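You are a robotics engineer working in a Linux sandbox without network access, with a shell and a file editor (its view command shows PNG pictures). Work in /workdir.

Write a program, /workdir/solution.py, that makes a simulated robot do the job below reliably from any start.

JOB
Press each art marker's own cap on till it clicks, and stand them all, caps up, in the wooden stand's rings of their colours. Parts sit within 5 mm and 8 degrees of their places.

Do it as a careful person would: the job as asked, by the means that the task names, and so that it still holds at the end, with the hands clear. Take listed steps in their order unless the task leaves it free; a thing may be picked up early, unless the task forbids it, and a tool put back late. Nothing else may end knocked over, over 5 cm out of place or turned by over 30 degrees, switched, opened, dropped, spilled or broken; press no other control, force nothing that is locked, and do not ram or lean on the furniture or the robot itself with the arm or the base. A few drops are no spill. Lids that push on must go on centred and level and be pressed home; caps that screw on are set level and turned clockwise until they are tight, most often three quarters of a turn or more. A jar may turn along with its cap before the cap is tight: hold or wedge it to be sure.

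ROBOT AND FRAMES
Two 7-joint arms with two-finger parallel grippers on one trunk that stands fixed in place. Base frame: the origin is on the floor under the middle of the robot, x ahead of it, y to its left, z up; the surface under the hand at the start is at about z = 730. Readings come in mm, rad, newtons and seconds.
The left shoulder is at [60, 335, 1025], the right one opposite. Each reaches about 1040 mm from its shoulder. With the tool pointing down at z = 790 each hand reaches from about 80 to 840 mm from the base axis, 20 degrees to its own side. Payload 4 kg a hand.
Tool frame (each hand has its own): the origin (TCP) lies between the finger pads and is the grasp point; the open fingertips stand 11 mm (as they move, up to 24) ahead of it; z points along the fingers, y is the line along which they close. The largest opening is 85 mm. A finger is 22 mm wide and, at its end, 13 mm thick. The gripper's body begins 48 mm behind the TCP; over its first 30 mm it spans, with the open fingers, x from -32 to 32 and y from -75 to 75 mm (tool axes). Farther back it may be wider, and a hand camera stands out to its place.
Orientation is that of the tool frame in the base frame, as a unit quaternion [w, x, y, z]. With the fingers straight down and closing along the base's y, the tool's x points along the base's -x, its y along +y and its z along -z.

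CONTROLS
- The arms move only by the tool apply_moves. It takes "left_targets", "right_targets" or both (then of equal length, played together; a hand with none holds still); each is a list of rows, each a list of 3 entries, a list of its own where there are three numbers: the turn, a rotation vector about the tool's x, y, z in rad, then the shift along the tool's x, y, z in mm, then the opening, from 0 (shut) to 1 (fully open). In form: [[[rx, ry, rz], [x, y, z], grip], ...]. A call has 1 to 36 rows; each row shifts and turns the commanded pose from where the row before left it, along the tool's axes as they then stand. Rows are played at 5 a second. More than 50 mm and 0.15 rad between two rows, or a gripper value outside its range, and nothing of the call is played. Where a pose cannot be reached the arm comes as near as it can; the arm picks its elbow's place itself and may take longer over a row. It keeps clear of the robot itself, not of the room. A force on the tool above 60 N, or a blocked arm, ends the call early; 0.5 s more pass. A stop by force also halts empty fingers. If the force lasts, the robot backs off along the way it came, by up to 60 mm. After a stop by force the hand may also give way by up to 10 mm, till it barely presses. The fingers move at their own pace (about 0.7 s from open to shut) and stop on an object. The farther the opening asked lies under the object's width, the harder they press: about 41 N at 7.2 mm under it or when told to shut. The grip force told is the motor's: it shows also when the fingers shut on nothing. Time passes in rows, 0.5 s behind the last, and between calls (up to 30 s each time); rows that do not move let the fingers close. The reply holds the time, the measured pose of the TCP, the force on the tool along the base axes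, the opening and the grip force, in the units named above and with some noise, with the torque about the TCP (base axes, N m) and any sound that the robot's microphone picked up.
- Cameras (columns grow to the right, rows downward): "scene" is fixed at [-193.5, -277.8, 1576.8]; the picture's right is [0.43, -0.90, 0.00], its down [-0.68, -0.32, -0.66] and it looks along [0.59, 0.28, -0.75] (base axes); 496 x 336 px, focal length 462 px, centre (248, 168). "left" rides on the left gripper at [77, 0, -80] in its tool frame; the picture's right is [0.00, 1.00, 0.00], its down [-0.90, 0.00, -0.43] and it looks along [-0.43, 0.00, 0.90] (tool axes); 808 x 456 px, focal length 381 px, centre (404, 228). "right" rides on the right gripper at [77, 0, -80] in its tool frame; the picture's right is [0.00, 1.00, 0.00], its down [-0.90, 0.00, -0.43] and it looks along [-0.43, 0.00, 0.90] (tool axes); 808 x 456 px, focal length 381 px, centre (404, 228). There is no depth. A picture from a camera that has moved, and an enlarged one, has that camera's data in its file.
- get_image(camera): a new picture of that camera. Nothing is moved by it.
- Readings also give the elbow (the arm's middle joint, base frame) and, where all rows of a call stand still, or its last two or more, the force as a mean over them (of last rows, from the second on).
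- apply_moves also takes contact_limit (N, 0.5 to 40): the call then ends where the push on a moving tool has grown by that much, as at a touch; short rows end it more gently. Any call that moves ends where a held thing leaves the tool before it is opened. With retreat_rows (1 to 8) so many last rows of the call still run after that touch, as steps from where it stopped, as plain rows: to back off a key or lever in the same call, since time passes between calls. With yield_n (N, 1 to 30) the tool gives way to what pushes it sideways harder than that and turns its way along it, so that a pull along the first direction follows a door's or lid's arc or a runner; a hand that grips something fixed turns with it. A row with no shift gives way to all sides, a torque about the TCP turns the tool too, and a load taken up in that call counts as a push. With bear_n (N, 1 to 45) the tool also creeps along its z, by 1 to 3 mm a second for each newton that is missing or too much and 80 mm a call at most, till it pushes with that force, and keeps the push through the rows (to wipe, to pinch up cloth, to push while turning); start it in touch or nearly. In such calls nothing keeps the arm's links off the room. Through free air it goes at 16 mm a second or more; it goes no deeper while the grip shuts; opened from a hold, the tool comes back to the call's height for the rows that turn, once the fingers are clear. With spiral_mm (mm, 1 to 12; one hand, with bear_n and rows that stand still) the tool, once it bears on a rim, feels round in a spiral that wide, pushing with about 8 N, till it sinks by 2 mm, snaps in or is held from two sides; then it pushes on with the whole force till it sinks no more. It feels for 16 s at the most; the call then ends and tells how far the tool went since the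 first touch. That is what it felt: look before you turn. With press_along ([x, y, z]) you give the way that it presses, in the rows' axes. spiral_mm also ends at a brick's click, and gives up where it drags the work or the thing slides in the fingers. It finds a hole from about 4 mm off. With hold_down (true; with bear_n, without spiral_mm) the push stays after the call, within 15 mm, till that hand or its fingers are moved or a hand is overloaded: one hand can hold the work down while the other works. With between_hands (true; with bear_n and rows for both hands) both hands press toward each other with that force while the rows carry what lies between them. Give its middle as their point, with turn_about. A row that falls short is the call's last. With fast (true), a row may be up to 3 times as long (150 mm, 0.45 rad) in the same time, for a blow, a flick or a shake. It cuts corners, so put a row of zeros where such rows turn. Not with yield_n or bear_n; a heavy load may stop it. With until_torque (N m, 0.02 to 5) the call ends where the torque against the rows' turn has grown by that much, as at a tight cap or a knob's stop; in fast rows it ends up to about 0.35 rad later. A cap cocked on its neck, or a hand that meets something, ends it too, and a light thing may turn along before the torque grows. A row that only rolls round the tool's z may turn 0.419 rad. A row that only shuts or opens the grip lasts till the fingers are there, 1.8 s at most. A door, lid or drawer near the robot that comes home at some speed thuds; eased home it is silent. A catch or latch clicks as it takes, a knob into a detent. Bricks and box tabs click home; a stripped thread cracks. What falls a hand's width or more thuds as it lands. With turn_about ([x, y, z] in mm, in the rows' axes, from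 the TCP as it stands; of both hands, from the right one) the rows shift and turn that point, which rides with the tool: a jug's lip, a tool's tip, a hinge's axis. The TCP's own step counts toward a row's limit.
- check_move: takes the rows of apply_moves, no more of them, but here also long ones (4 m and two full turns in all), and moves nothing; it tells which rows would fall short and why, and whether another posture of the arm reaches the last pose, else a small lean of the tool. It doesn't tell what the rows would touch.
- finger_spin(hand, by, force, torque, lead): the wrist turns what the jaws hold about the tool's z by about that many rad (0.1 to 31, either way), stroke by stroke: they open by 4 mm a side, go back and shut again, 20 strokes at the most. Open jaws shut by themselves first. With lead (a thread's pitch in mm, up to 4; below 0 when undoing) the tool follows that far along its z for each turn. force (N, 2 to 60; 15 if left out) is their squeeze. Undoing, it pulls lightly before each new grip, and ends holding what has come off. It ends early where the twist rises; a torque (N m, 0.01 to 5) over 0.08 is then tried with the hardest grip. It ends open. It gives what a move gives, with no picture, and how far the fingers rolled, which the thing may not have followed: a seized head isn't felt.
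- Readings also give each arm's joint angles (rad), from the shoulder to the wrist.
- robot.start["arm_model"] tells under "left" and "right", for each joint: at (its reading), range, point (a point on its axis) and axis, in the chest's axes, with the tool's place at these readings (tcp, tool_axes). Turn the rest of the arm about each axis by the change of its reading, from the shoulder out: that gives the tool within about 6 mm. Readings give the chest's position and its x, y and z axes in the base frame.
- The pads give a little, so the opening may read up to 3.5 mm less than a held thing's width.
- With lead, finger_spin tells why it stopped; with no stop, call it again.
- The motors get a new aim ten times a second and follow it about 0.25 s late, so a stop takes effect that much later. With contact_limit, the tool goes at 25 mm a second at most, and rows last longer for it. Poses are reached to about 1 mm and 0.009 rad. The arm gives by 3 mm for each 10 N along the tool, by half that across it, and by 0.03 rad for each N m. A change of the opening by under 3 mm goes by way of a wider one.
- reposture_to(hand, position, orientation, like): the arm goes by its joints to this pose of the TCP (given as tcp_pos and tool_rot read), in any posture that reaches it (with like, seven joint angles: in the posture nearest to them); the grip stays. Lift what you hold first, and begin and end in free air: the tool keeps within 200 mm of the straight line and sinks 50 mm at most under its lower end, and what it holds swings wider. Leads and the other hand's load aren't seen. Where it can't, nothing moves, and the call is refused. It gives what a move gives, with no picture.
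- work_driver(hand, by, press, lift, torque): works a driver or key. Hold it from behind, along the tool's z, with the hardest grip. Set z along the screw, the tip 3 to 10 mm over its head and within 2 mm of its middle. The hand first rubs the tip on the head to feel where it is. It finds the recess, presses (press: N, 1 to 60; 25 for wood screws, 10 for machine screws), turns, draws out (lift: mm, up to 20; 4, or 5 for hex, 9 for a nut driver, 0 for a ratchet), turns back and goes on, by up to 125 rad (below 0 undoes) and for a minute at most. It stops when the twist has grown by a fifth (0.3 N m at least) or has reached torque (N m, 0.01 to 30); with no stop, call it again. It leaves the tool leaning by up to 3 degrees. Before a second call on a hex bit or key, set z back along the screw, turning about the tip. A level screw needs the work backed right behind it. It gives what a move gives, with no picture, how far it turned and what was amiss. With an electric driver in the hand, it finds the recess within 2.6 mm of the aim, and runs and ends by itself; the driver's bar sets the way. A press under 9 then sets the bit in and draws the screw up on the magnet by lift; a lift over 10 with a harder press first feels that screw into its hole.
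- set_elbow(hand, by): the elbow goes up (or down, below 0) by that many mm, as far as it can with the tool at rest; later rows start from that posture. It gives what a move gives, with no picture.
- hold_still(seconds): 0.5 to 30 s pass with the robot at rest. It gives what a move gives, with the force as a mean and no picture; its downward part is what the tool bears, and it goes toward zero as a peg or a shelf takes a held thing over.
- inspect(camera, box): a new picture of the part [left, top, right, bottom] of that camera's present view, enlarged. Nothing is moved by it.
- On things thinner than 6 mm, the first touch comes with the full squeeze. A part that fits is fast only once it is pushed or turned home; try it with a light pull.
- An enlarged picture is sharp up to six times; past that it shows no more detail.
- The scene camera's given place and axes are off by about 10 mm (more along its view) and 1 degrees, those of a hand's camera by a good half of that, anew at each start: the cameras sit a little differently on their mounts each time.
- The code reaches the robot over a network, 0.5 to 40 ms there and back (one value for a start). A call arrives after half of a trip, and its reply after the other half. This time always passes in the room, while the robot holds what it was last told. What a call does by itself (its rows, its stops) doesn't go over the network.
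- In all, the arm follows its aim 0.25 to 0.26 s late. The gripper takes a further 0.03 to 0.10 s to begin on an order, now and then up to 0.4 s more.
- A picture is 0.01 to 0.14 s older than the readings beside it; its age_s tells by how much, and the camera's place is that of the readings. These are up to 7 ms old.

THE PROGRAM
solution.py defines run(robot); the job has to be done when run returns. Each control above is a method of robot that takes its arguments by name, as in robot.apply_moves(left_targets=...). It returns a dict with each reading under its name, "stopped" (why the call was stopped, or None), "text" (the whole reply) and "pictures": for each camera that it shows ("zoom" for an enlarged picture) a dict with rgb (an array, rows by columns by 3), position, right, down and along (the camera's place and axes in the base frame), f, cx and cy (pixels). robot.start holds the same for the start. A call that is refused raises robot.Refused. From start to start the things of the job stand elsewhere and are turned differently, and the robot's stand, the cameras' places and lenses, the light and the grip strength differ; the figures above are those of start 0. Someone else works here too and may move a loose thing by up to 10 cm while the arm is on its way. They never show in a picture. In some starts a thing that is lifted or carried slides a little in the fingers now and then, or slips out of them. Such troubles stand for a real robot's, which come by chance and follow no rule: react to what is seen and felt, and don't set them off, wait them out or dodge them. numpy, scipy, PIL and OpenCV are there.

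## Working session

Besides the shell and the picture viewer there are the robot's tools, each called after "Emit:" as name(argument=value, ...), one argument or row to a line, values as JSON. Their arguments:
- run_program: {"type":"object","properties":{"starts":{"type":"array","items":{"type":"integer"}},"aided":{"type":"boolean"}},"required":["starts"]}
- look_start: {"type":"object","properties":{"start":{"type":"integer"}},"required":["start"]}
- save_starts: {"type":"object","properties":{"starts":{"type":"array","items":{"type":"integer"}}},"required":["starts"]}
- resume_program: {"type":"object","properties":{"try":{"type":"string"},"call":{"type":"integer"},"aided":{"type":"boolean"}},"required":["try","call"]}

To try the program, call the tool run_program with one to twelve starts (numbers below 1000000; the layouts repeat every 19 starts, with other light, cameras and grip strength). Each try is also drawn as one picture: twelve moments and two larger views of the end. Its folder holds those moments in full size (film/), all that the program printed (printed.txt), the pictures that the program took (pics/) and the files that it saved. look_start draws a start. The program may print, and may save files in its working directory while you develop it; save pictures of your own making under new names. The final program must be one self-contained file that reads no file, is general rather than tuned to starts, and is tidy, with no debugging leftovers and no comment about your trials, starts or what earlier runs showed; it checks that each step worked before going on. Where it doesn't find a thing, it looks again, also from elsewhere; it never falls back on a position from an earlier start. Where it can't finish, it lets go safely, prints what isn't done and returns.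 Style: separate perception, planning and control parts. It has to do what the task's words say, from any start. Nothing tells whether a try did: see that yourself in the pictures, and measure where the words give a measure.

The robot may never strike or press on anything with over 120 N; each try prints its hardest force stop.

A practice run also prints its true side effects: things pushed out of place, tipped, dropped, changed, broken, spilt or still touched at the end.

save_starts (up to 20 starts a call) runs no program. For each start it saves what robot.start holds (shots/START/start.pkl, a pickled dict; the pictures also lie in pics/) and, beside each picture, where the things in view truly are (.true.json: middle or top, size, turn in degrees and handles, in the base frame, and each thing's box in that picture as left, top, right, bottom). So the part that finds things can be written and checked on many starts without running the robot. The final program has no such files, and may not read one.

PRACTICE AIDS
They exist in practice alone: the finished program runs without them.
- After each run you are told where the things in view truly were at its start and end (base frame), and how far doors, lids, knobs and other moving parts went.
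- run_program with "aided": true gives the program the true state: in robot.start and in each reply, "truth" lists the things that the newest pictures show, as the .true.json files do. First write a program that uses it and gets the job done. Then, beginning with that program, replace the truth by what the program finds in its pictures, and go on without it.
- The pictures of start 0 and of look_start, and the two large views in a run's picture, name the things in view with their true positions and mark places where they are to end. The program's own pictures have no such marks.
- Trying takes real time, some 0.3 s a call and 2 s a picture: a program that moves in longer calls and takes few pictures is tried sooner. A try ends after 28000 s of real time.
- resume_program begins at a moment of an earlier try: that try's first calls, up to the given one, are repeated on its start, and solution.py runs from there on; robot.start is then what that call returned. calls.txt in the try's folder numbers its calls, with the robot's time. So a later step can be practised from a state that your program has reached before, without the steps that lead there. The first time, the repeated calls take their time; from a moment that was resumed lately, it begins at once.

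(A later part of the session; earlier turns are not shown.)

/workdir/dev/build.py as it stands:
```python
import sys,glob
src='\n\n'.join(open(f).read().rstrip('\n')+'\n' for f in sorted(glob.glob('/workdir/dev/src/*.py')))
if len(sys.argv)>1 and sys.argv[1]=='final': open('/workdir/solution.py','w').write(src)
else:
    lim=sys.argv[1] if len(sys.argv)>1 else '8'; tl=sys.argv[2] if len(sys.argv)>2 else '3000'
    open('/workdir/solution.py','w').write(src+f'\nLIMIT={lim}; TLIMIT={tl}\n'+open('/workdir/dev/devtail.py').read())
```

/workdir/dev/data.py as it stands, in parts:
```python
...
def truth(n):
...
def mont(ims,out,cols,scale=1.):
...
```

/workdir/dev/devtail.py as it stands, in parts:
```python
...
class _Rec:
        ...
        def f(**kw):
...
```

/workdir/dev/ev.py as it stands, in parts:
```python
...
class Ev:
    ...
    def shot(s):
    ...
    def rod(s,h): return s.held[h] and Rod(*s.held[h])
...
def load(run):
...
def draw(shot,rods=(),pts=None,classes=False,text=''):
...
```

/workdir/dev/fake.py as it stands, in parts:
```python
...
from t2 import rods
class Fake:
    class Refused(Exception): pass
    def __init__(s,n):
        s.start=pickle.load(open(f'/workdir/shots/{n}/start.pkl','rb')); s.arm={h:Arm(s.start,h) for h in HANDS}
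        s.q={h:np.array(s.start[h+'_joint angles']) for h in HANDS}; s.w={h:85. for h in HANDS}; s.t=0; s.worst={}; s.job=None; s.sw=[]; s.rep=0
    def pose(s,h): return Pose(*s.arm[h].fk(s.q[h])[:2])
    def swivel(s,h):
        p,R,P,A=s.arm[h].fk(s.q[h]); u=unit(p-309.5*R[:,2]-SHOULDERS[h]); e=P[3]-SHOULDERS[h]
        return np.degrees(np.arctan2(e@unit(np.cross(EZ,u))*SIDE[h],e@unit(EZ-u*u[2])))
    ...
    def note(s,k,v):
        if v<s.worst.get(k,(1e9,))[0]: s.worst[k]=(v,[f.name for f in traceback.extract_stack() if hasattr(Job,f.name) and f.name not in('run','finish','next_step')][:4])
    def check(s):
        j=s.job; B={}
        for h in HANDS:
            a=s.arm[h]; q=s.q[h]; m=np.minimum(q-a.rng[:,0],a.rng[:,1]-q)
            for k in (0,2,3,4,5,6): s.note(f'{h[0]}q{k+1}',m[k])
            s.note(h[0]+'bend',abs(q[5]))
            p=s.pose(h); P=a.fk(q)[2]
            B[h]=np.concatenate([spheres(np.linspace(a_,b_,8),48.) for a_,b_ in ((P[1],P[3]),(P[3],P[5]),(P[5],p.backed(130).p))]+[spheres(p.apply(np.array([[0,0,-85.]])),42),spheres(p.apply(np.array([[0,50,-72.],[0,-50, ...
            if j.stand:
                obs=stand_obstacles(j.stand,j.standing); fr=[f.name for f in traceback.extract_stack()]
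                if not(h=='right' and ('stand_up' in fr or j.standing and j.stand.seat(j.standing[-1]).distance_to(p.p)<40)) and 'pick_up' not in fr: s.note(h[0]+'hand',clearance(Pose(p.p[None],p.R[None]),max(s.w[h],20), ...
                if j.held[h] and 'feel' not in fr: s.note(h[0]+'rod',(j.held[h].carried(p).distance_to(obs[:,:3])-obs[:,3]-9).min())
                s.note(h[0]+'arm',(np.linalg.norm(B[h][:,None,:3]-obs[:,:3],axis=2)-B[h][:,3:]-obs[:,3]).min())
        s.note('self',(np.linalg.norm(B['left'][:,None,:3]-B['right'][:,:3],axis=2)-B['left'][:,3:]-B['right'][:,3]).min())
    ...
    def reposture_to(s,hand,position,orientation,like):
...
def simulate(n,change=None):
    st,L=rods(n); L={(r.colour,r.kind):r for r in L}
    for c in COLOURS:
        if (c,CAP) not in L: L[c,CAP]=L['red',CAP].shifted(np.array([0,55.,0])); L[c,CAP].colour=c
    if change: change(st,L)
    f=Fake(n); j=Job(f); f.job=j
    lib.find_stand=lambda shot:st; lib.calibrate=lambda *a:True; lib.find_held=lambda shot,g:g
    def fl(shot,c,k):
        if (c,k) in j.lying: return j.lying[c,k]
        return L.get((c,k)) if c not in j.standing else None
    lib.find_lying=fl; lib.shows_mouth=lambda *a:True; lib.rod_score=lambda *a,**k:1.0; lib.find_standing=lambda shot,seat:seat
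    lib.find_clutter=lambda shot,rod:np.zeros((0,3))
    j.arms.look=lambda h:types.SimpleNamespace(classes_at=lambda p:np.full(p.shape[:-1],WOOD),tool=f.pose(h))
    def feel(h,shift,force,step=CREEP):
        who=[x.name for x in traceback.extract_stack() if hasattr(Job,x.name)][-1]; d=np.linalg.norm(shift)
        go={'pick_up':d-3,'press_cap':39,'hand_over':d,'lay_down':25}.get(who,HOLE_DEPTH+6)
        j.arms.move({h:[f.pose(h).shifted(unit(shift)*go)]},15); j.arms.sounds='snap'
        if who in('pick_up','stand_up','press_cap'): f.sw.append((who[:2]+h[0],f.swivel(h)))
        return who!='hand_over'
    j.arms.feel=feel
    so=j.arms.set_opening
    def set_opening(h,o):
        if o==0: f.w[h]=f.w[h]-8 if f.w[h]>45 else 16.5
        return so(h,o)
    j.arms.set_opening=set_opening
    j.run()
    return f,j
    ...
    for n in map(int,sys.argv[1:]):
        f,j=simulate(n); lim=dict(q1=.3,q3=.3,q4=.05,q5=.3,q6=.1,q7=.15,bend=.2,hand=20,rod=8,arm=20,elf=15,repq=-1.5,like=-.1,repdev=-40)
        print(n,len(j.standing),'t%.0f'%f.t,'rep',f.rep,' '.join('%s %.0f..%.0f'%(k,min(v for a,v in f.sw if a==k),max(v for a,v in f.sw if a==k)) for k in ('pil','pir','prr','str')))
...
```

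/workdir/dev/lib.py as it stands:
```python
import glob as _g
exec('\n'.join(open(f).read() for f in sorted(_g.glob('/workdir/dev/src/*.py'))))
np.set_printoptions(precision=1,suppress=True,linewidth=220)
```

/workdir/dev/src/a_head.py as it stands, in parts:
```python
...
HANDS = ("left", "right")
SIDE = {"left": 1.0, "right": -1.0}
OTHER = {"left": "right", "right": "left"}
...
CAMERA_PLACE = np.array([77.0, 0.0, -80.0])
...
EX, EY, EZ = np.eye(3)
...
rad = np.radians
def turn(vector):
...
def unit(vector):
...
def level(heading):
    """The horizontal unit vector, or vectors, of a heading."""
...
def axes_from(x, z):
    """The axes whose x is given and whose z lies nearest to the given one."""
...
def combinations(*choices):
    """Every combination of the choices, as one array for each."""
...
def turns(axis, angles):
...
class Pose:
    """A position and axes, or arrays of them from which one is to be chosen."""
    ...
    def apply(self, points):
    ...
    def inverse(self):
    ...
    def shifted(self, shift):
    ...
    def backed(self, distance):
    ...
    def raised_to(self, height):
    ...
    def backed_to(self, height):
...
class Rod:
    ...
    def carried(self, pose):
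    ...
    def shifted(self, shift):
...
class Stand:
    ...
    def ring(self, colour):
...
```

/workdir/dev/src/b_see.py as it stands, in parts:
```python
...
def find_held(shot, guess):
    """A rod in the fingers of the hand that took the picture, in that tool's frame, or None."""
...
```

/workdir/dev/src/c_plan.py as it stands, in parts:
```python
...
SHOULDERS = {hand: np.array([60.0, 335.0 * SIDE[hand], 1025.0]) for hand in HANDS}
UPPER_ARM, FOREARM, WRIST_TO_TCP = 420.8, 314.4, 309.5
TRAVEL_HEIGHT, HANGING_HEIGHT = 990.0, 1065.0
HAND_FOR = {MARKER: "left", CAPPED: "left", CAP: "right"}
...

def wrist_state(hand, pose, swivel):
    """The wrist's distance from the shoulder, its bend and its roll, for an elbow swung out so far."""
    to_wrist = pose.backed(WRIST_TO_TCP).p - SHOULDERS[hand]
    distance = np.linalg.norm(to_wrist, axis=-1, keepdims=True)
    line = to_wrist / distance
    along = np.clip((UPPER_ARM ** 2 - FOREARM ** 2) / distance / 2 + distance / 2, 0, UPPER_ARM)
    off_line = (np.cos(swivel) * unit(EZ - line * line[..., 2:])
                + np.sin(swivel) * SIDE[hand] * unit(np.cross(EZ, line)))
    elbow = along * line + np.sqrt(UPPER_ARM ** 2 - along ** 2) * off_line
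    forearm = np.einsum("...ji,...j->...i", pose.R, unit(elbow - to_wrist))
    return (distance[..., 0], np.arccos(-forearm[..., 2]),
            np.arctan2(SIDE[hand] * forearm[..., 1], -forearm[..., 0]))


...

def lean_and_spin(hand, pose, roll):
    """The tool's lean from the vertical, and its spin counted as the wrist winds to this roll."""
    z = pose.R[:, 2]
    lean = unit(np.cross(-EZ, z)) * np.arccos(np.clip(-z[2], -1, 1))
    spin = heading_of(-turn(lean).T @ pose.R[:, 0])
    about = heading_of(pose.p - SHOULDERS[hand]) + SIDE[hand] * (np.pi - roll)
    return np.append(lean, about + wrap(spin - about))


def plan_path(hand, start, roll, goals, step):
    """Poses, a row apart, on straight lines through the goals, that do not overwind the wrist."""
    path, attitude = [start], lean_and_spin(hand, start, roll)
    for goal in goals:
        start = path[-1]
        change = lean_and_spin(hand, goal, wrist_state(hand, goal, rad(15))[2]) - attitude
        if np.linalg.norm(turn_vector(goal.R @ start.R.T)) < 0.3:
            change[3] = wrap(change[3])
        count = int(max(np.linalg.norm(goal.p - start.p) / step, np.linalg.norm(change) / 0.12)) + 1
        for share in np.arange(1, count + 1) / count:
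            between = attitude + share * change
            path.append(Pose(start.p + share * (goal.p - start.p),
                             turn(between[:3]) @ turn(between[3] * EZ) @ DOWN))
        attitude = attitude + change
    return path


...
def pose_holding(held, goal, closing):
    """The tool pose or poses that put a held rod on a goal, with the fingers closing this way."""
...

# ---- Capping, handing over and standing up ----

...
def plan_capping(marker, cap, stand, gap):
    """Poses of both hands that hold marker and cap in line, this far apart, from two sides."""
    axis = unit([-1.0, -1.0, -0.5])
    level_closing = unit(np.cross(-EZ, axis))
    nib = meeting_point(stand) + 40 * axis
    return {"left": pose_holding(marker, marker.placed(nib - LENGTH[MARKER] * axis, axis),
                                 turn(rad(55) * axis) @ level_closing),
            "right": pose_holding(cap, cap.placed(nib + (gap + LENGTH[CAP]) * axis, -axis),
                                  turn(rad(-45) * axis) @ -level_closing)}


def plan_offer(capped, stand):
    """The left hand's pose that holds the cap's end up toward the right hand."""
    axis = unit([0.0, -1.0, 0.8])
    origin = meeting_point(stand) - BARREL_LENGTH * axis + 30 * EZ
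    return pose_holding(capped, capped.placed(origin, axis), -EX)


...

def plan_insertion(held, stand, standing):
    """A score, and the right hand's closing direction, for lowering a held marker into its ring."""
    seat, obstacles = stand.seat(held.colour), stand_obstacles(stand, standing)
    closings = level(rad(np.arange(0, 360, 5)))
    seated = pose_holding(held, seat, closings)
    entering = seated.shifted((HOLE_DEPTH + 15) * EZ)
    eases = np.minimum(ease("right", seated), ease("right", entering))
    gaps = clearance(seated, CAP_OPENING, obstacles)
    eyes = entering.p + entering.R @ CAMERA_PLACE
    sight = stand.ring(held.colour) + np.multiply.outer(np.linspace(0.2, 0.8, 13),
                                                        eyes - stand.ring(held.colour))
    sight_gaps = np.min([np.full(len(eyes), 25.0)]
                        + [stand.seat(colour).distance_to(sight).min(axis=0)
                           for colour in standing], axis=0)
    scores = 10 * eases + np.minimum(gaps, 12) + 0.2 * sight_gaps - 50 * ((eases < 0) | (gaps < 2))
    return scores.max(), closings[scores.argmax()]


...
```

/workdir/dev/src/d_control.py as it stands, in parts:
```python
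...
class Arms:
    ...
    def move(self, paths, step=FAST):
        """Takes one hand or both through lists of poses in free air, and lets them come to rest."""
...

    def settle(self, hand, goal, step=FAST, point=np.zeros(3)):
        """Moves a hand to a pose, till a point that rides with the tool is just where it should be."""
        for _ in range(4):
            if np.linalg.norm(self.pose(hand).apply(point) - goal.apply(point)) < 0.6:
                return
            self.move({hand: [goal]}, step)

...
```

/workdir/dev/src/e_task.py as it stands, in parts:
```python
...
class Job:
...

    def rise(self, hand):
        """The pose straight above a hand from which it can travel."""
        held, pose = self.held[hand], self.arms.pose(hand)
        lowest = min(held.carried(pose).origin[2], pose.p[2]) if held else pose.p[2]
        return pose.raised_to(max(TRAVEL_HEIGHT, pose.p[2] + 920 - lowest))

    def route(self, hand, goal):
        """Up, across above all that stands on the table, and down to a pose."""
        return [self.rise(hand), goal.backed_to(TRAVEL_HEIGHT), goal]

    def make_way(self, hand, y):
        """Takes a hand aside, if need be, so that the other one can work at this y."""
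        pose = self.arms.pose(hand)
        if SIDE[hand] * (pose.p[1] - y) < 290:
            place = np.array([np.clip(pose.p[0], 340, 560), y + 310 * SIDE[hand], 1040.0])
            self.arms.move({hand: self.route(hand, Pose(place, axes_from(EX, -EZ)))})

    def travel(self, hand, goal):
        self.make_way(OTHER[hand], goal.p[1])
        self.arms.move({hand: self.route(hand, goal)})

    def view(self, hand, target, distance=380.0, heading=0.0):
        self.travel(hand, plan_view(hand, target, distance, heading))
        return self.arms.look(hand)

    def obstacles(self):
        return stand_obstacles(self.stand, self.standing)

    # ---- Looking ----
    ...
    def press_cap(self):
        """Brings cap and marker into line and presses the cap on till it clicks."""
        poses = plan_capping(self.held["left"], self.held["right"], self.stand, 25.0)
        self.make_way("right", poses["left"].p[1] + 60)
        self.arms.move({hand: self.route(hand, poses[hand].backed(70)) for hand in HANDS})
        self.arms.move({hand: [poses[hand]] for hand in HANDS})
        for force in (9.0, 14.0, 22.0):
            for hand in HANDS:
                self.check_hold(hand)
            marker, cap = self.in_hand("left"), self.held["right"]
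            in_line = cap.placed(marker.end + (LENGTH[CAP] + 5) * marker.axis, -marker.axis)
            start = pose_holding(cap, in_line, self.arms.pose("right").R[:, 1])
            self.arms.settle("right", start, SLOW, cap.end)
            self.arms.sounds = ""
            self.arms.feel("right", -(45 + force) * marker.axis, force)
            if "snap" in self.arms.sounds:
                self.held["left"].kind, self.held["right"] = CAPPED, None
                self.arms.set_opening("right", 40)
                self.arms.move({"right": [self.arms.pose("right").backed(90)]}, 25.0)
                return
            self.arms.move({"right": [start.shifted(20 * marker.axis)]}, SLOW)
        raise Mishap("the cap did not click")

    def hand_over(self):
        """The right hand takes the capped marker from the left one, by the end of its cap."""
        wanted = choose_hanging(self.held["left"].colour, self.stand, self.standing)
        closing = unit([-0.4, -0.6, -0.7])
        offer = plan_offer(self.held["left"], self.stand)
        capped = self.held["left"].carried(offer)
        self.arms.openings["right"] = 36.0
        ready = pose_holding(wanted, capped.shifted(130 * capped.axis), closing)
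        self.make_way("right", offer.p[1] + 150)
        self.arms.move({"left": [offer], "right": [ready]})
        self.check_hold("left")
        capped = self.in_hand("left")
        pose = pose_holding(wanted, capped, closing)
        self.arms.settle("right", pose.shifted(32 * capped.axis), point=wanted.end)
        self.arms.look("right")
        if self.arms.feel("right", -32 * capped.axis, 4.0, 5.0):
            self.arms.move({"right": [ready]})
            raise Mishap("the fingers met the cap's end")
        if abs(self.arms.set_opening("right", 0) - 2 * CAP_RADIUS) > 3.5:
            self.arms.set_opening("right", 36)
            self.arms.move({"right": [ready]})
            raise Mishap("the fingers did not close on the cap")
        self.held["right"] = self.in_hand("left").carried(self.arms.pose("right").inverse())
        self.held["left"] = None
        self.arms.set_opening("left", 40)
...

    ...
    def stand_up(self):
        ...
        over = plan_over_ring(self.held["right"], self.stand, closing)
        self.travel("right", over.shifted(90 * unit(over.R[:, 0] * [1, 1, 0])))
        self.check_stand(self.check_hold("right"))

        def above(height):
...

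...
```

```bash
cd /workdir/dev; sed -i 's/f=Fake(n); j=Job(f); f.job=j/f=Fake(n); j=Job(f); f.job=j; j.arms.cameras={h:None for h in HANDS}/' fake.py; export OMP_NUM_THREADS=1; time python3 fake.py 0 3 6 18
```

```text
0 8 t527 rep 0 pil -32..44 pir -37..-28 prr -27..-23 str -30..-18
      lq1 -4.66 stand_up travel make_way note
      lq3 -5.16 stand_up travel make_way note
      lbend 0.16 hand_over note
      rq1 -0.14 hand_over note
      rq6 -0.12 hand_over note
      rarm 16.47 fetch pick_up note
      rrod -3.86 stand_up travel note
3 8 t527 rep 0 pil 5..47 pir -39..22 prr -23..43 str -43..27
      rq1 -0.70 stand_up travel note
      rq6 -0.04 hand_over note
      rarm 11.72 fetch pick_up note
6 8 t543 rep 0 pil -40..62 pir 19..39 prr 46..68 str 39..65
      lq5 -2.15 press_cap note
      lq7 -0.72 press_cap note
      lbend 0.00 press_cap note
      rq6 -0.03 hand_over note
      rarm 7.42 fetch pick_up note
      rrod 3.92 stand_up note
18 8 t554 rep 0 pil 7..56 pir -125..13 prr -56..15 str -112..17
      lq5 -2.27 press_cap note
      lq7 -0.76 fetch pick_up note
      lbend 0.01 hand_over note
      rq1 -15.33 press_cap note
      rq3 -32.40 stand_up travel note
      rq4 -15.62 stand_up note
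      rq5 -4.06 stand_up travel note
      rq6 -15.44 stand_up note
      rq7 -5.89 stand_up travel note
      rarm 17.69 fetch pick_up note
real	1m23.788s
user	1m21.868s
sys	0m0.757s
```

```bash
cd /workdir/dev; cat > ms2.py <<'E'
from lib import *
az,el,mid=combinations(rad(np.arange(-180,180,7.5)),rad(np.arange(-45,76,7.5)),rad(np.arange(-60,61,5)))
a=level(az)*np.cos(el)[:,None]+np.outer(np.sin(el),EZ)
B=axes_from(a,-EZ)
def marg(h,pose):
    m=[]
    for sw in rad([15,45]):
        d,b,r=wrist_state(h,pose,sw); m+=[(d-244)/150,(735-d)/80,b-0.1,(2.04-b)*1.5,(3.05-abs(r))*np.sin(b)]
    return np.min(m,axis=0)
for rel in (-100,-85,85,100):
  for Ms in ([[350,-200,960],[450,-90,960],[470,-240,960],[560,-240,960]],[[350,-200,960],[430,-90,960]],[[470,-240,960],[560,-240,960]]):
    RL=B@turns(EX,mid-rad(rel/2)); RR=B@turns(EX,mid+rad(rel/2))@turn(EZ*np.pi)
    m=np.min([np.minimum(marg('left',Pose(np.array(M)-32*a,RL)),marg('right',Pose(np.array(M)+32*a,RR))) for M in Ms],axis=0)
    m[(np.maximum(RL[:,2,2],RR[:,2,2])>-0.3)|(RL[:,1,2]>RR[:,1,2])]=-9
    for k in np.argsort(-m)[:2]: print(rel,len(Ms),Ms[0][0],'%.2f'%m[k],np.degrees([az[k],el[k],mid[k]]),RL[k,:,2].round(2)*10,RR[k,:,2].round(2)*10)
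E
python3 ms2.py
```

```text
-100 4 350 0.67 [-135.   -37.5    0. ] [ 8.2 -2.6 -5.1] [-2.6  8.2 -5.1]
-100 4 350 0.66 [-135.   -37.5    5. ] [ 8.3 -3.3 -4.6] [-2.   8.  -5.6]
-100 2 350 0.79 [-142.5  -37.5  -10. ] [ 7.6 -2.3 -6.1] [-2.9  8.7 -4. ]
-100 2 350 0.78 [-135.  -30.  -15.] [ 7.  -1.2 -7.1] [-4.9  7.9 -3.7]
-100 2 470 0.84 [-127.5  -37.5   15. ] [ 8.8 -3.5 -3.4] [-1.5  7.4 -6.5]
-100 2 470 0.82 [-127.5  -37.5   10. ] [ 8.7 -2.9 -4. ] [-2.3  7.6 -6.1]
-85 4 350 0.73 [-157.5  -30.   -25. ] [ 5.6 -1.  -8.3] [-1.8  9.3 -3.3]
-85 4 350 0.72 [-135.  -30.   -5.] [ 7.1 -1.5 -6.9] [-2.8  7.6 -5.9]
-85 2 350 0.89 [-157.5    0.   -30. ] [ 0.8 -2.  -9.8] [-3.6  8.8 -3. ]
-85 2 350 0.83 [-142.5  -22.5  -25. ] [ 4.7 -0.2 -8.8] [-4.5  8.2 -3.5]
-85 2 470 0.89 [-157.5  -45.   -20. ] [ 7.5 -1.  -6.5] [-0.4  9.4 -3.3]
-85 2 470 0.88 [-150.  -45.  -15.] [ 7.7 -0.9 -6.3] [-0.9  9.2 -3.8]
85 4 350 0.65 [15. 30. 25.] [ 5.4 -1.7 -8.3] [-0.5  9.4 -3.3]
85 4 350 0.62 [22.5 30.  25. ] [ 5.6 -1.  -8.3] [-1.8  9.3 -3.3]
85 2 350 0.68 [-37.5   0.  -30. ] [-5.8 -7.6 -3. ] [ 1.3  1.7 -9.8]
85 2 350 0.67 [-45.   0. -30.] [-6.7 -6.7 -3. ] [ 1.5  1.5 -9.8]
85 2 470 0.84 [15.  37.5 25. ] [ 6.4 -1.4 -7.6] [-0.1  9.5 -3. ]
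85 2 470 0.80 [15. 30. 25.] [ 5.4 -1.7 -8.3] [-0.5  9.4 -3.3]
100 4 350 0.38 [-7.5  7.5 20. ] [ 0.5 -5.1 -8.6] [ 1.7  9.3 -3.4]
100 4 350 0.35 [22.5 22.5 20. ] [ 5.  -3.4 -8. ] [-2.4  9.2 -3.2]
100 2 350 0.43 [ 75.    7.5 -15. ] [ 8.9 -1.8 -4.2] [-5.3  2.5 -8.1]
100 2 350 0.41 [ 67.5   7.5 -10. ] [ 8.3 -2.7 -5. ] [-5.6  3.4 -7.6]
100 2 470 0.52 [22.5 22.5 20. ] [ 5.  -3.4 -8. ] [-2.4  9.2 -3.2]
100 2 470 0.48 [15.  22.5 20. ] [ 4.5 -4.  -8. ] [-1.2  9.4 -3.2]
```

```bash
cd /workdir/dev; python3 - <<'E'
s=open('src/c_plan.py').read()
a=s.index('def wrist_state'); b=s.index('def lean_and_spin')
s=s[:a]+'''def arm_shape(hand, pose, swivel):
    """Elbow and wrist, from the shoulder, with the elbow swung out so far from its highest place."""
    wrist = pose.backed(WRIST_TO_TCP).p - SHOULDERS[hand]
    distance = np.linalg.norm(wrist, axis=-1, keepdims=True)
    line = wrist / distance
    along = np.clip((UPPER_ARM ** 2 - FOREARM ** 2) / distance / 2 + distance / 2, 0, UPPER_ARM)
    off_line = (np.cos(swivel) * unit(EZ - line * line[..., 2:])
                + np.sin(swivel) * SIDE[hand] * unit(np.cross(EZ, line)))
    return along * line + np.sqrt(UPPER_ARM ** 2 - along ** 2) * off_line, wrist


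def wrist_state(hand, pose, swivel):
    """The wrist's distance from the shoulder, its bend and its roll."""
    elbow, wrist = arm_shape(hand, pose, swivel)
    forearm = np.einsum("...ji,...j->...i", pose.R, unit(elbow - wrist))
    return (np.linalg.norm(wrist, axis=-1), np.arccos(-forearm[..., 2]),
            np.arctan2(SIDE[hand] * forearm[..., 1], -forearm[..., 0]))


def easy_posture(hand, pose):
    """Joint angles that give a pose with the elbow somewhat out, and that elbow's place."""
    elbow, wrist = arm_shape(hand, pose, SWIVEL)
    upper, fore = unit(elbow), unit(wrist - elbow)
    bend = np.arccos(np.clip(upper @ fore, -1, 1))
    at_shoulder = axes_from(unit(fore - np.cos(bend) * upper), upper)
    at_wrist = (at_shoulder @ turn(bend * EY)).T @ pose.R @ turn(np.pi * EZ)
    first, last = (Rotation.from_matrix(R).as_euler("ZYZ") for R in (at_shoulder, at_wrist))
    signs = np.array([-SIDE[hand], 1, SIDE[hand], 1, SIDE[hand], 1, SIDE[hand]])
    return signs * np.concatenate([first, [bend], last]), SHOULDERS[hand] + elbow


def ease(hand, pose):
    """How easily an arm takes a pose: 1 is far from all of its limits, below 0 is out of reach."""
    margins = [np.ones(pose.p.shape[:-1])]
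    for swivel in SWIVEL + rad([-20, 15]):
        distance, bend, roll = wrist_state(hand, pose, swivel)
        margins += [(distance - 255) / 50, (725 - distance) / 50, (bend - 0.2) / 0.3,
                    (2.0 - bend) / 0.3, (2.95 - np.abs(roll)) / 0.4]
    return np.min(margins, axis=0)


'''+s[b:]
s=s.replace("wrist_state(hand, goal, rad(15))","wrist_state(hand, goal, SWIVEL)")
s=s.replace("TRAVEL_HEIGHT, HANG","SWIVEL = rad(30)\nTRAVEL_HEIGHT, HANG",1)
s=s.replace("axis = unit([-1.0, -1.0, -0.5])","axis = unit([-0.75, -0.43, -0.5])")
s=s.replace("turn(rad(55) * axis)","turn(rad(27) * axis)").replace("turn(rad(-45) * axis)","turn(rad(-63) * axis)")
s=s.replace('''def plan_insertion(''','''def plan_takeover(wanted, capped):
    """The right hand's easiest closing direction that keeps its camera off that of the left hand."""
    closings = turns(capped.axis, rad(np.arange(-40, 41, 10))) @ np.cross(capped.axis, EX)
    eases = ease("right", pose_holding(wanted, capped, -closings))
    return -closings[(eases - 0.02 * np.abs(np.arange(-4, 5))).argmax()]


def plan_insertion(''')
open('src/c_plan.py','w').write(s)
s=open('src/d_control.py').read()
s=s.replace('''    def settle(''','''    def relax(self, hand):
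        """Brings an arm back to an easy posture where its elbow has strayed. The tool stays."""
        pose = self.pose(hand)
        angles, elbow = easy_posture(hand, pose)
        strayed = (np.linalg.norm(elbow - self.reading[hand + "_elbow"]) > 70
                   or np.abs(angles - self.reading[hand + "_joint angles"]).max() > 1.2)
        if strayed and np.abs(angles).max() < 3.0:
            try:
                self.reading = self.robot.reposture_to(
                    hand=hand, position=pose.p.tolist(), like=angles.tolist(),
                    orientation=list(self.reading[hand + "_tool_rot"]))
            except self.robot.Refused:
                return

    def settle(''')
open('src/d_control.py','w').write(s)
s=open('src/e_task.py').read()
a=s.index('    def rise('); b=s.index('    def view(')
s=s[:a]+'''    def rise(self, hand):
        """Takes a hand, and what it holds, up above all that stands on the table."""
        held, pose = self.held[hand], self.arms.pose(hand)
        lowest = min(held.carried(pose).origin[2], pose.p[2]) if held else pose.p[2]
        lift = max(TRAVEL_HEIGHT - pose.p[2], 920 - lowest)
        if lift > 8:
            upward = EZ if held and held.axis[2] < -0.7 else -pose.R[:, 2]
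            self.arms.move({hand: [pose.shifted(upward * lift / max(upward[2], 0.5))]})
        self.arms.relax(hand)

    def go(self, goals):
        """Takes one hand or both up, across, and down to a pose."""
        for hand in goals:
            self.rise(hand)
        self.arms.move({hand: [goal.backed_to(TRAVEL_HEIGHT), goal] for hand, goal in goals.items()})

    def make_way(self, hand, y):
        """Takes a hand aside, if need be, so that the other one can work at this y."""
        pose = self.arms.pose(hand)
        if SIDE[hand] * (pose.p[1] - y) < 290:
            place = np.array([np.clip(pose.p[0], 380, 560), y + 310 * SIDE[hand], 1030.0])
            self.go({hand: Pose(place, axes_from(EX, -EZ))})

    def travel(self, hand, goal):
        self.make_way(OTHER[hand], goal.p[1])
        self.go({hand: goal})

'''+s[b:]
s=s.replace("self.arms.move({hand: self.route(hand, poses[hand].backed(70)) for hand in HANDS})","self.go({hand: poses[hand].backed(70) for hand in HANDS})")
s=s.replace('''        closing = unit([-0.4, -0.6, -0.7])
''','')
s=s.replace('''        self.arms.openings["right"] = 36.0
''','''        closing = plan_takeover(wanted, capped)
        self.arms.openings["right"] = 36.0
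''')
open('src/e_task.py','w').write(s)
s=open('fake.py').read()
s=s.replace("fr=[f.name for f in traceback.extract_stack()]","fr=stack()").replace("[f.name for f in traceback.extract_stack() if hasattr(Job,f.name) and f.name not in('run','finish','next_step')][:4]","[f for f in stack() if f not in('run','finish','next_step','note')][:4]").replace("'feel' not in fr","not s.feeling").replace("s.rep=0","s.rep=0; s.feeling=False")
s=s.replace("class Fake:","def stack():\n    f=sys._getframe(); o=[]\n    while f:\n        if hasattr(Job,f.f_code.co_name): o.append(f.f_code.co_name)\n        f=f.f_back\n    return o[::-1]\nclass Fake:")
s=s.replace("j.arms.move({h:[f.pose(h).shifted(unit(shift)*go)]},15);","f.feeling=True; j.arms.move({h:[f.pose(h).shifted(unit(shift)*go)]},15); f.feeling=False;")
open('fake.py','w').write(s)
E
export OMP_NUM_THREADS=1; (python3 fake.py 0 3 > /tmp/a &  python3 fake.py 6 18 > /tmp/b; wait); cat /tmp/a /tmp/b
```

```text
0 8 t608 rep 43 pil -6..37 pir 9..37 prr 72..84 str 32..38
      lq3 0.11 fetch pick_up
      lbend 0.02 fetch pick_up
      self 7.15 hand_over
      rarm 4.92 fetch pick_up
      -repq -2.19 stand_up travel make_way go
      -repdev -128.33 stand_up travel make_way go
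      rrod -2.20 stand_up travel go
3 8 t609 rep 43 pil 28..35 pir 10..42 prr 77..93 str -32..46
      self 7.15 hand_over
      -repq -1.68 fetch pick_up approach travel
      rarm 11.72 fetch pick_up
      -repdev -120.11 fetch pick_up approach travel
6 8 t577 rep 23 pil 15..34 pir 11..32 prr 44..77 str 30..57
      rq6 0.03 hand_over
      rarm 7.42 fetch pick_up
      -repdev -47.89 stand_up travel make_way go
      rrod 4.21 stand_up
18 8 t605 rep 42 pil 20..35 pir 1..27 prr 73..95 str -139..45
      rq4 -1.15 stand_up
      rq6 -0.34 stand_up travel go
      self 7.15 hand_over
      -repq -1.82 fetch pick_up approach travel
      -like -0.10 press_cap make_way go rise
      -repdev -102.69 fetch pick_up approach travel
```

```bash
cd /workdir/dev; python3 - <<'E'
s=open('src/e_task.py').read()
a=s.index('    def rise('); b=s.index('    def go(')
s=s[:a]+'''    def rise(self, hand):
        """Takes a hand, and what it holds, up above all that stands on the table."""
        held, pose = self.held[hand], self.arms.pose(hand)
        if held and held.axis[2] < -0.7:
            self.arms.move({hand: [pose.raised_to(HANGING_HEIGHT)]})
        elif pose.p[2] < TRAVEL_HEIGHT - 8:
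            self.arms.move({hand: [pose.backed_to(TRAVEL_HEIGHT)]})
        if pose.R[2, 2] < -0.85:
            self.arms.relax(hand)

'''+s[b:]
open('src/e_task.py','w').write(s)
s=open('fake.py').read()
s=s.replace("s.note(h[0]+'bend',abs(q[5]))","s.note(h[0]+'bend',abs(q[5])); s.note(h[0]+'far',735-np.linalg.norm(s.pose(h).backed(309.5).p-SHOULDERS[h]))").replace("lim=dict(","lim=dict(far=10,").replace("arm=20","arm=3")
s=s.replace("'pick_up' not in fr:","'pick_up' not in fr[-2:]:")
open('fake.py','w').write(s)
E
export OMP_NUM_THREADS=1; (python3 fake.py 0 3 1 > /tmp/a &  python3 fake.py 6 18 13 > /tmp/b; wait); cat /tmp/a /tmp/b
```

```text
0 8 t576 rep 23 pil -6..37 pir 13..37 prr 54..84 str 37..46
      lq3 0.11 fetch pick_up
      lbend 0.02 fetch pick_up
      self 7.15 hand_over
3 8 t587 rep 28 pil 28..35 pir 5..42 prr 77..89 str 33..67
      rq6 0.09 stand_up travel go
      self 7.15 hand_over
1 8 t571 rep 16 pil 12..44 pir -1..32 prr 60..86 str 54..68
      rq6 -0.03 hand_over
      rbend 0.06 fetch pick_up
6 8 t555 rep 8 pil 15..48 pir 12..53 prr 62..82 str 50..71
      rq6 -0.00 hand_over
      rfar -1.16 stand_up travel go
      rrod 4.21 stand_up
18 8 t596 rep 33 pil 20..36 pir 0..27 prr 73..95 str -124..74
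      rq4 -1.04 stand_up
      rq6 -0.16 stand_up
      rfar -4.06 stand_up travel go
      self 7.15 hand_over
      -like -0.10 press_cap make_way go rise
      -repdev -91.30 fetch pick_up approach travel
13 8 t608 rep 29 pil 27..43 pir -0..37 prr 66..92 str 47..74
      rbend 0.12 fetch pick_up
```

```bash
cd /workdir/dev; python3 - <<'E'
s=open('src/e_task.py').read()
a=s.index('    def rise('); b=s.index('    def make_way(')
s=s[:a]+'''    def go(self, goals):
        """Takes one hand or both up above all that stands on the table, across, and down to a pose."""
        paths = {}
        for hand, goal in goals.items():
            held, pose = self.held[hand], self.arms.pose(hand)
            hangs = held and held.axis[2] < -0.7
            paths[hand] = [pose.raised_to(HANGING_HEIGHT) if hangs else pose.backed_to(TRAVEL_HEIGHT),
                           goal.backed_to(TRAVEL_HEIGHT)]
        self.arms.move(paths)
        for hand, goal in goals.items():
            if goal.R[2, 2] < -0.85 and not self.held[hand]:
                self.arms.relax(hand)
        self.arms.move({hand: [goal] for hand, goal in goals.items()})

'''+s[b:]
s=s.replace('''self.travel("right", over.shifted(90 * unit(over.R[:, 0] * [1, 1, 0])))''','''self.travel("right", keep_in_view(over, self.stand.ring(colour)))''')
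open('src/e_task.py','w').write(s)
s=open('src/c_plan.py').read()
s=s.replace("axis = unit([0.0, -1.0, 0.8])","axis = unit([0.0, -1.0, 1.2])")
s=s.replace("for swivel in SWIVEL + rad([-20, 15]):","for swivel in SWIVEL + rad([-15, 0, 15]):")
s=s.replace('''# ---- Capping, handing''','''def keep_in_view(pose, target):
    """The pose, moved toward its camera's side as far as is needed to have a target in the picture."""
    x, _, z = pose.inverse().apply(target) - CAMERA_PLACE
    return pose.shifted(max(x + 0.15 * z, 0.0) * unit(pose.R[:, 0] * [1, 1, 0]))


# ---- Capping, handing''')
open('src/c_plan.py','w').write(s)
E
export OMP_NUM_THREADS=1; (python3 fake.py 0 3 1 > /tmp/a &  python3 fake.py 6 18 13 > /tmp/b; wait); cat /tmp/a /tmp/b; python3 build.py 2 200
```

```text
0 8 t588 rep 18 pil 27..38 pir 20..39 prr 40..117 str 36..64
      self 7.15 hand_over
      rarm 2.25 fetch pick_up
      rrod 6.74 stand_up travel go
3 8 t591 rep 19 pil 23..35 pir 21..36 prr 36..123 str 31..89
      rq6 0.05 stand_up
      self 7.15 hand_over
1 8 t586 rep 10 pil 20..47 pir 17..39 prr 50..124 str 48..92
      rq6 -0.14 hand_over
6 8 t589 rep 6 pil 24..45 pir 26..52 prr 70..96 str 51..76
      rq6 0.06 hand_over
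      rfar 3.75 fetch pick_up approach travel
      rrod 4.29 stand_up
18 8 t586 rep 18 pil 27..35 pir 31..37 prr 90..117 str 58..79
      rq6 0.04 stand_up travel go
13 8 t610 rep 17 pil 24..36 pir 21..42 prr 44..140 str 47..102
      rq6 -0.09 stand_up travel go
```

```bash
cd /workdir/dev; sed -i 's/axis = unit(\[-0.75, -0.43, -0.5\])/axis = unit([-0.66, -0.6, -0.45])/; s/turn(rad(27) \* axis)/turn(rad(45) * axis)/; s/turn(rad(-63) \* axis)/turn(rad(-45) * axis)/' src/c_plan.py; export OMP_NUM_THREADS=1; (python3 fake.py 0 13 > /tmp/a &  python3 fake.py 6 1 > /tmp/b; wait); cat /tmp/a /tmp/b; python3 build.py 2 200
```

```text
0 8 t606 rep 19 pil 27..44 pir 29..37 prr 55..111 str 41..52
      self 7.15 hand_over
      rarm 2.25 fetch pick_up
      rrod 6.74 stand_up travel go
13 8 t611 rep 16 pil 24..40 pir 22..42 prr 39..133 str 48..102
      rq6 -0.09 stand_up travel go
6 8 t594 rep 7 pil 24..43 pir 27..52 prr 65..85 str 51..69
      rq6 0.05 hand_over
      rfar 3.75 fetch pick_up approach travel
      rrod 4.29 stand_up
1 8 t593 rep 10 pil 22..41 pir 16..39 prr 44..120 str 45..92
      rq6 -0.14 hand_over
```

Emit:
run_program(
  starts=[0],
  aided=true,
)

```text
start 0: the program ran to its end; ended at 201 s after 134 calls; force stops 0; side effects: am yellow is still touched; am yellow/cap is still touched; picture: runs/008_start0/film.png
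truly, at the start (base frame, mm): marker stand middle [388.0, -24.0, 761.0], turned 88.0 degrees; red art marker middle [485.0, 242.0, 738.0], turned -87.0 degrees; orange art marker middle [307.0, 181.0, 738.0], turned -82.0 degrees; yellow art marker middle [485.0, 134.0, 738.0], turned -88.0 degrees; green art marker middle [281.0, 278.0, 738.0], turned -84.0 degrees; teal art marker middle [334.0, 125.0, 738.0], turned -95.0 degrees; blue art marker middle [486.0, 169.0, 738.0], turned -89.0 degrees; purple art marker middle [277.0, 226.0, 738.0], turned -90.0 degrees; pink art marker middle [526.0, 306.0, 738.0], turned -93.0 degrees; red art marker cap middle [291.0, -197.0, 740.0], turned 88.0 degrees; orange art marker cap middle [445.0, -246.0, 740.0], turned 96.0 degrees; yellow art marker cap middle [291.0, -315.0, 740.0], turned 102.0 degrees; green art marker cap middle [395.0, -150.0, 740.0], turned 85.0 degrees; teal art marker cap middle [360.0, -321.0, 740.0], turned 77.0 degrees; blue art marker cap middle [264.0, -273.0, 740.0], turned 101.0 degrees; purple art marker cap middle [351.0, -212.0, 740.0], turned 97.0 degrees
truly, at the end (base frame, mm): marker stand middle [388.0, -24.0, 761.0], turned 88.0 degrees; red art marker middle [485.0, 242.0, 738.0], turned -87.0 degrees; orange art marker middle [307.0, 181.0, 738.0], turned -82.0 degrees; yellow art marker middle [383.0, -199.0, 965.0], turned 109.0 degrees; green art marker middle [281.0, 278.0, 738.0], turned -84.0 degrees; teal art marker middle [334.0, 125.0, 738.0], turned -95.0 degrees; blue art marker middle [486.0, 169.0, 738.0], turned -89.0 degrees; purple art marker middle [277.0, 226.0, 738.0], turned -90.0 degrees; pink art marker middle [526.0, 306.0, 738.0], turned -93.0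 degrees; red art marker cap middle [291.0, -197.0, 740.0], turned 88.0 degrees; orange art marker cap middle [445.0, -246.0, 740.0], turned 96.0 degrees; yellow art marker cap middle [314.0, -255.0, 932.0], turned 156.0 degrees; green art marker cap middle [395.0, -150.0, 740.0], turned 85.0 degrees; teal art marker cap middle [360.0, -321.0, 740.0], turned 77.0 degrees; blue art marker cap middle [264.0, -273.0, 740.0], turned 101.0 degrees; purple art marker cap middle [351.0, -212.0, 740.0], turned 97.0 degrees
yellow: the cap did not click
yellow: the cap did not click
yellow: the cap did not click
CRASH ^^^^^^^^^^^^^^^^
  File "solution.py", line 1001, in move
    trouble = self._play({hand: self._rows(hand, goals, step) + [self._still(hand)]
                          for hand, goals in paths.items()})
  File "solution.py", line 989, in _play
    self.reading = self.robot.apply_moves(**targets, **options)
                   ~~~~~~~~~~~~~~~~~~~~~~^^^^^^^^^^^^^^^^^^^^^^
  File "solution.py", line 1416, in f
    if rep.get('t',0)>TLIMIT: raise TimeoutError('time limit of the trial')
                              ^^^^^^^^^^^^^^^^^^^^^^^^^^^^^^^^^^^^^^^^^^^^^
TimeoutError: time limit of the trial
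```

```bash
cd /workdir; cut -c1-260 runs/008_start0/trace.txt | head -70
```

```text
[0] > survey t=0 sw 22 43
[22] > finish yellow t=41 sw 14 17
[22] > fetch yellow marker t=41 sw 14 17
[33]    !! apply_moves ["stopped in row 9 (left hand): the force on the tool changed by as much as was asked; the commanded pose now lies on the row's line, as far along as the tool got"]
[33]    feel left True went 24.1 of 27.0 z 754.8 F [0.  1.  0.3]
[36]    held marker mid [-0.4  0.4 15.6] d [-1.1 -0.1 -2. ] daxis [ 0.   7.2 -0.7] score 0.30
[36] > fetch yellow cap t=66 sw 24 29
[43]    !! apply_moves ["stopped in row 10 (right hand): the force on the tool changed by as much as was asked; the commanded pose now lies on the row's line, as far along as the tool got"]
[43]    feel right True went 23.5 of 27.0 z 755.9 F [-0.2  0.7  0.1]
[46]    held cap mid [ 2.2  0.  18.3] d [ 1.7 -0.2  0.5] daxis [-0.2  0.5 -0.8] score 0.75
[46] > press_cap t=80 sw 24 35
[52]    held marker mid [ 0.3 -0.8 10. ] d [ 0.8 -1.2 -5.5] daxis [ 0.  -5.4  1.8] score 0.32
[53]    held cap mid [ 2.1 -0.  18. ] d [-0.2 -0.  -0.3] daxis [0.1 3.8 0.4] score 1.00
[58]    !! apply_moves ["stopped in row 7 (right hand): the force on the tool changed by as much as was asked; the commanded pose now lies on the row's line, as far along as the tool got"]
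[58]    feel right True went 10.7 of 54.0 z 946.2 F [ 0.1 -0.9  0. ]
[60]    held marker mid [ 4.5 -0.2 11.9] d [4.1 0.6 1.9] daxis [ 0.2 -7.4 -0.5] score 0.36
[61]    held cap mid [ 1.8 -0.  17.7] d [-0.3 -0.  -0.3] daxis [ 0.  -1.7  0.1] score 1.00
[65]    !! apply_moves ["stopped in row 20 (right hand): the force on the tool changed by as much as was asked; the commanded pose now lies on the row's line, as far along as the tool got"]
[65]    feel right True went 49.7 of 59.0 z 961.9 F [-0.7 -2.  -1.8]
[67]    held marker mid [ 3.  -0.7  5.9] d [-1.5 -0.5 -6. ] daxis [-0.1 10.6 -0.1] score 0.33
[68]    held cap mid [ 2.3  0.1 17. ] d [ 0.5  0.1 -0.7] daxis [-0.1  0.4 -0.4] score 0.78
[73]    !! apply_moves ["stopped in row 18 (right hand): the force on the tool changed by as much as was asked; the commanded pose now lies on the row's line, as far along as the tool got"]
[73]    feel right True went 36.2 of 67.0 z 968.2 F [-0.4 -1.7 -1.5]
[74] MISHAP press_cap the cap did not click
[74] > press_cap t=120 sw 30 65
[80]    held marker mid [1.5 0.2 7. ] d [-1.4  0.9  1.1] daxis [ 0.1 -5.7 -0.7] score 0.46
[81]    held cap mid [ 2.4 -0.  17.7] d [ 0.1 -0.1  0.7] daxis [0.1 2.  0.3] score 0.89
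[85]    !! apply_moves ["stopped in row 7 (right hand): the force on the tool changed by as much as was asked; the commanded pose now lies on the row's line, as far along as the tool got"]
[85]    feel right True went 11.0 of 54.0 z 944.6 F [ 0.1 -0.9 -0.2]
[87]    held marker mid [ 1.1 -0.9  8.7] d [-0.4 -1.   1.7] daxis [-0.1  3.5  1.2] score 0.42
[88]    held cap mid [ 1.8 -0.  17.7] d [-0.7 -0.   0.1] daxis [ 0.  -2.5  0.1] score 1.00
[93]    !! apply_moves ["stopped in row 9 (right hand): the force on the tool changed by as much as was asked; the commanded pose now lies on the row's line, as far along as the tool got"]
[93]    feel right True went 14.8 of 59.0 z 950.1 F [-0.1 -0.5 -1. ]
[95]    held marker mid [ 0.5 -0.1 13.1] d [-0.6  0.8  4.3] daxis [-0.1  8.1 -1. ] score 0.14
[96]    held cap mid [ 2.2 -0.  17.8] d [0.4 0.  0.1] daxis [-0.   1.8 -0.1] score 1.00
[99]    !! apply_moves ["stopped in row 18 (right hand): the force on the tool changed by as much as was asked; the commanded pose now lies on the row's line, as far along as the tool got"]
[99]    feel right True went 36.7 of 67.0 z 965.9 F [-1.4 -2.9 -1. ]
[100] MISHAP press_cap the cap did not click
[100] > press_cap t=154 sw 30 61
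[106]    held marker mid [ 0.6 -0.7 11.2] d [ 0.1 -0.6 -1.9] daxis [ 0.1 -8.3  0.9] score 0.30
[107]    held cap mid [ 2.7  0.  18. ] d [0.5 0.  0.1] daxis [-0.   2.5 -0.1] score 1.00
[110]    !! apply_moves ["stopped in row 10 (right hand): the force on the tool changed by as much as was asked; the commanded pose now lies on the row's line, as far along as the tool got"]
[110]    feel right True went 18.0 of 54.0 z 944.4 F [ 0.9 -1.4 -0.5]
[112]    held marker mid [-0.  -0.4 10.5] d [-0.6  0.4 -0.7] daxis [ 0.  -1.7 -0.4] score 0.38
[113]    held cap mid [ 2.   0.1 17.2] d [-0.7  0.1 -0.8] daxis [-0.2 -4.5 -0.4] score 0.89
[118]    !! apply_moves ["stopped in row 9 (right hand): the force on the tool changed by as much as was asked; the commanded pose now lies on the row's line, as far along as the tool got"]
[118]    feel right True went 15.1 of 59.0 z 946.0 F [-0.8 -0.4 -0.2]
[120]    held marker mid [ 2.2 -0.8  7.8] d [ 2.2 -0.5 -2.6] daxis [-0.1  5.6  0.4] score 0.32
[121]    held cap mid [ 2.3  0.1 16.7] d [ 0.3 -0.  -0.5] daxis [ 0.1 -0.2  0.2] score 0.89
[124]    !! apply_moves ["stopped in row 18 (right hand): the force on the tool changed by as much as was asked; the commanded pose now lies on the row's line, as far along as the tool got"]
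[124]    feel right True went 35.8 of 67.0 z 965.0 F [-0.5 -2.4 -0.4]
[125] MISHAP press_cap the cap did not click
[125] > press_cap t=188 sw 30 64
[131]    held marker mid [ 2.  -0.8  8.1] d [-0.2  0.   0.3] daxis [-0.   0.6 -0.1] score 0.37
[132]    held cap mid [ 2.2 -0.  17.7] d [-0.1 -0.1  1. ] daxis [0.1 1.9 0.3] score 1.00
Traceback (most recent call last):
  File "solution.py", line 1468, in run
    try: _run(_Rec(robot))
         ~~~~^^^^^^^^^^^^^
  File "solution.py", line 1395, in run
    job.run()
    ~~~~~~~^^
  File "solution.py", line 1387, in run
    self.finish(colour)
    ~~~~~~~~~~~^^^^^^^^
  File "solution.py", line 1464, in _fin2
    _fin(s,c)
    ~~~~^^^^^
  File "solution.py", line 1430, in g
    try: return f(s,*a,**k)
```

```bash
cd /workdir/dev; python3 - <<'E'
from ev import *
E,log=load('008'); print(len(E))
H=[e for e in E if 'check_hold' in e.where]
ims=[]
for e in H[:6]:
    r=find_held(e.shot,e.rod(e.hand)); w=r.carried(e.shot.tool)
    print(e.call,e.hand,w.middle,w.axis*10,[ (k,t['centre'],t['yaw'],t['tilt']) for k,t in e.truth.items() if 'yellow' in k])
    ims.append(draw(e.shot,[w],text=str(e.call))[:,150:660])
ims+= [draw(H[0].shot,classes=True)[:,150:660],draw(H[2].shot,classes=True)[:,150:660],draw(H[3].shot,classes=True)[:,150:660]]
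mont(ims,'m.png',3,1)
print(H[2].truth['yellow art marker'])
E
```

```text
30
36 left [471.  132.8 867.8] [9.9 0.5 1.3] [('yellow art marker', [474.0, 133.0, 866.0], -87.0, 90), ('yellow art marker cap', [291.0, -315.0, 740.0], 102.0, 90)]
46 right [ 326.6 -307.1  861.7] [9.8 2.2 0.1] [('yellow art marker', [473.0, 133.0, 866.0], -88.0, 90), ('yellow art marker cap', [325.0, -307.0, 863.0], 102.0, 90)]
52 left [ 372.2 -198.4  976.1] [-6.  -6.1 -5.2] [('yellow art marker', [377.0, -201.0, 970.0], 108.0, 120), ('yellow art marker cap', [300.0, -271.0, 923.0], 156.0, 118)]
53 right [ 300.  -268.5  921.3] [6.8 5.5 4.9] [('yellow art marker', [377.0, -201.0, 970.0], 108.0, 120), ('yellow art marker cap', [300.0, -271.0, 923.0], 156.0, 118)]
60 left [ 374.9 -197.2  975. ] [-4.8 -6.4 -5.9] [('yellow art marker', [381.0, -197.0, 973.0], 108.0, 120), ('yellow art marker cap', [305.0, -268.0, 919.0], 162.0, 121)]
61 right [ 305.2 -266.7  917.9] [5.9 6.2 5.1] [('yellow art marker', [381.0, -197.0, 973.0], 108.0, 120), ('yellow art marker cap', [305.0, -268.0, 919.0], 162.0, 121)]
{'name': 'yellow art marker', 'centre': [377.0, -201.0, 970.0], 'size': [15.0, 15.0, 134.0], 'yaw': 108.0, 'tilt': 120, 'foot_top_z': [927.0, 1013.0]}
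```

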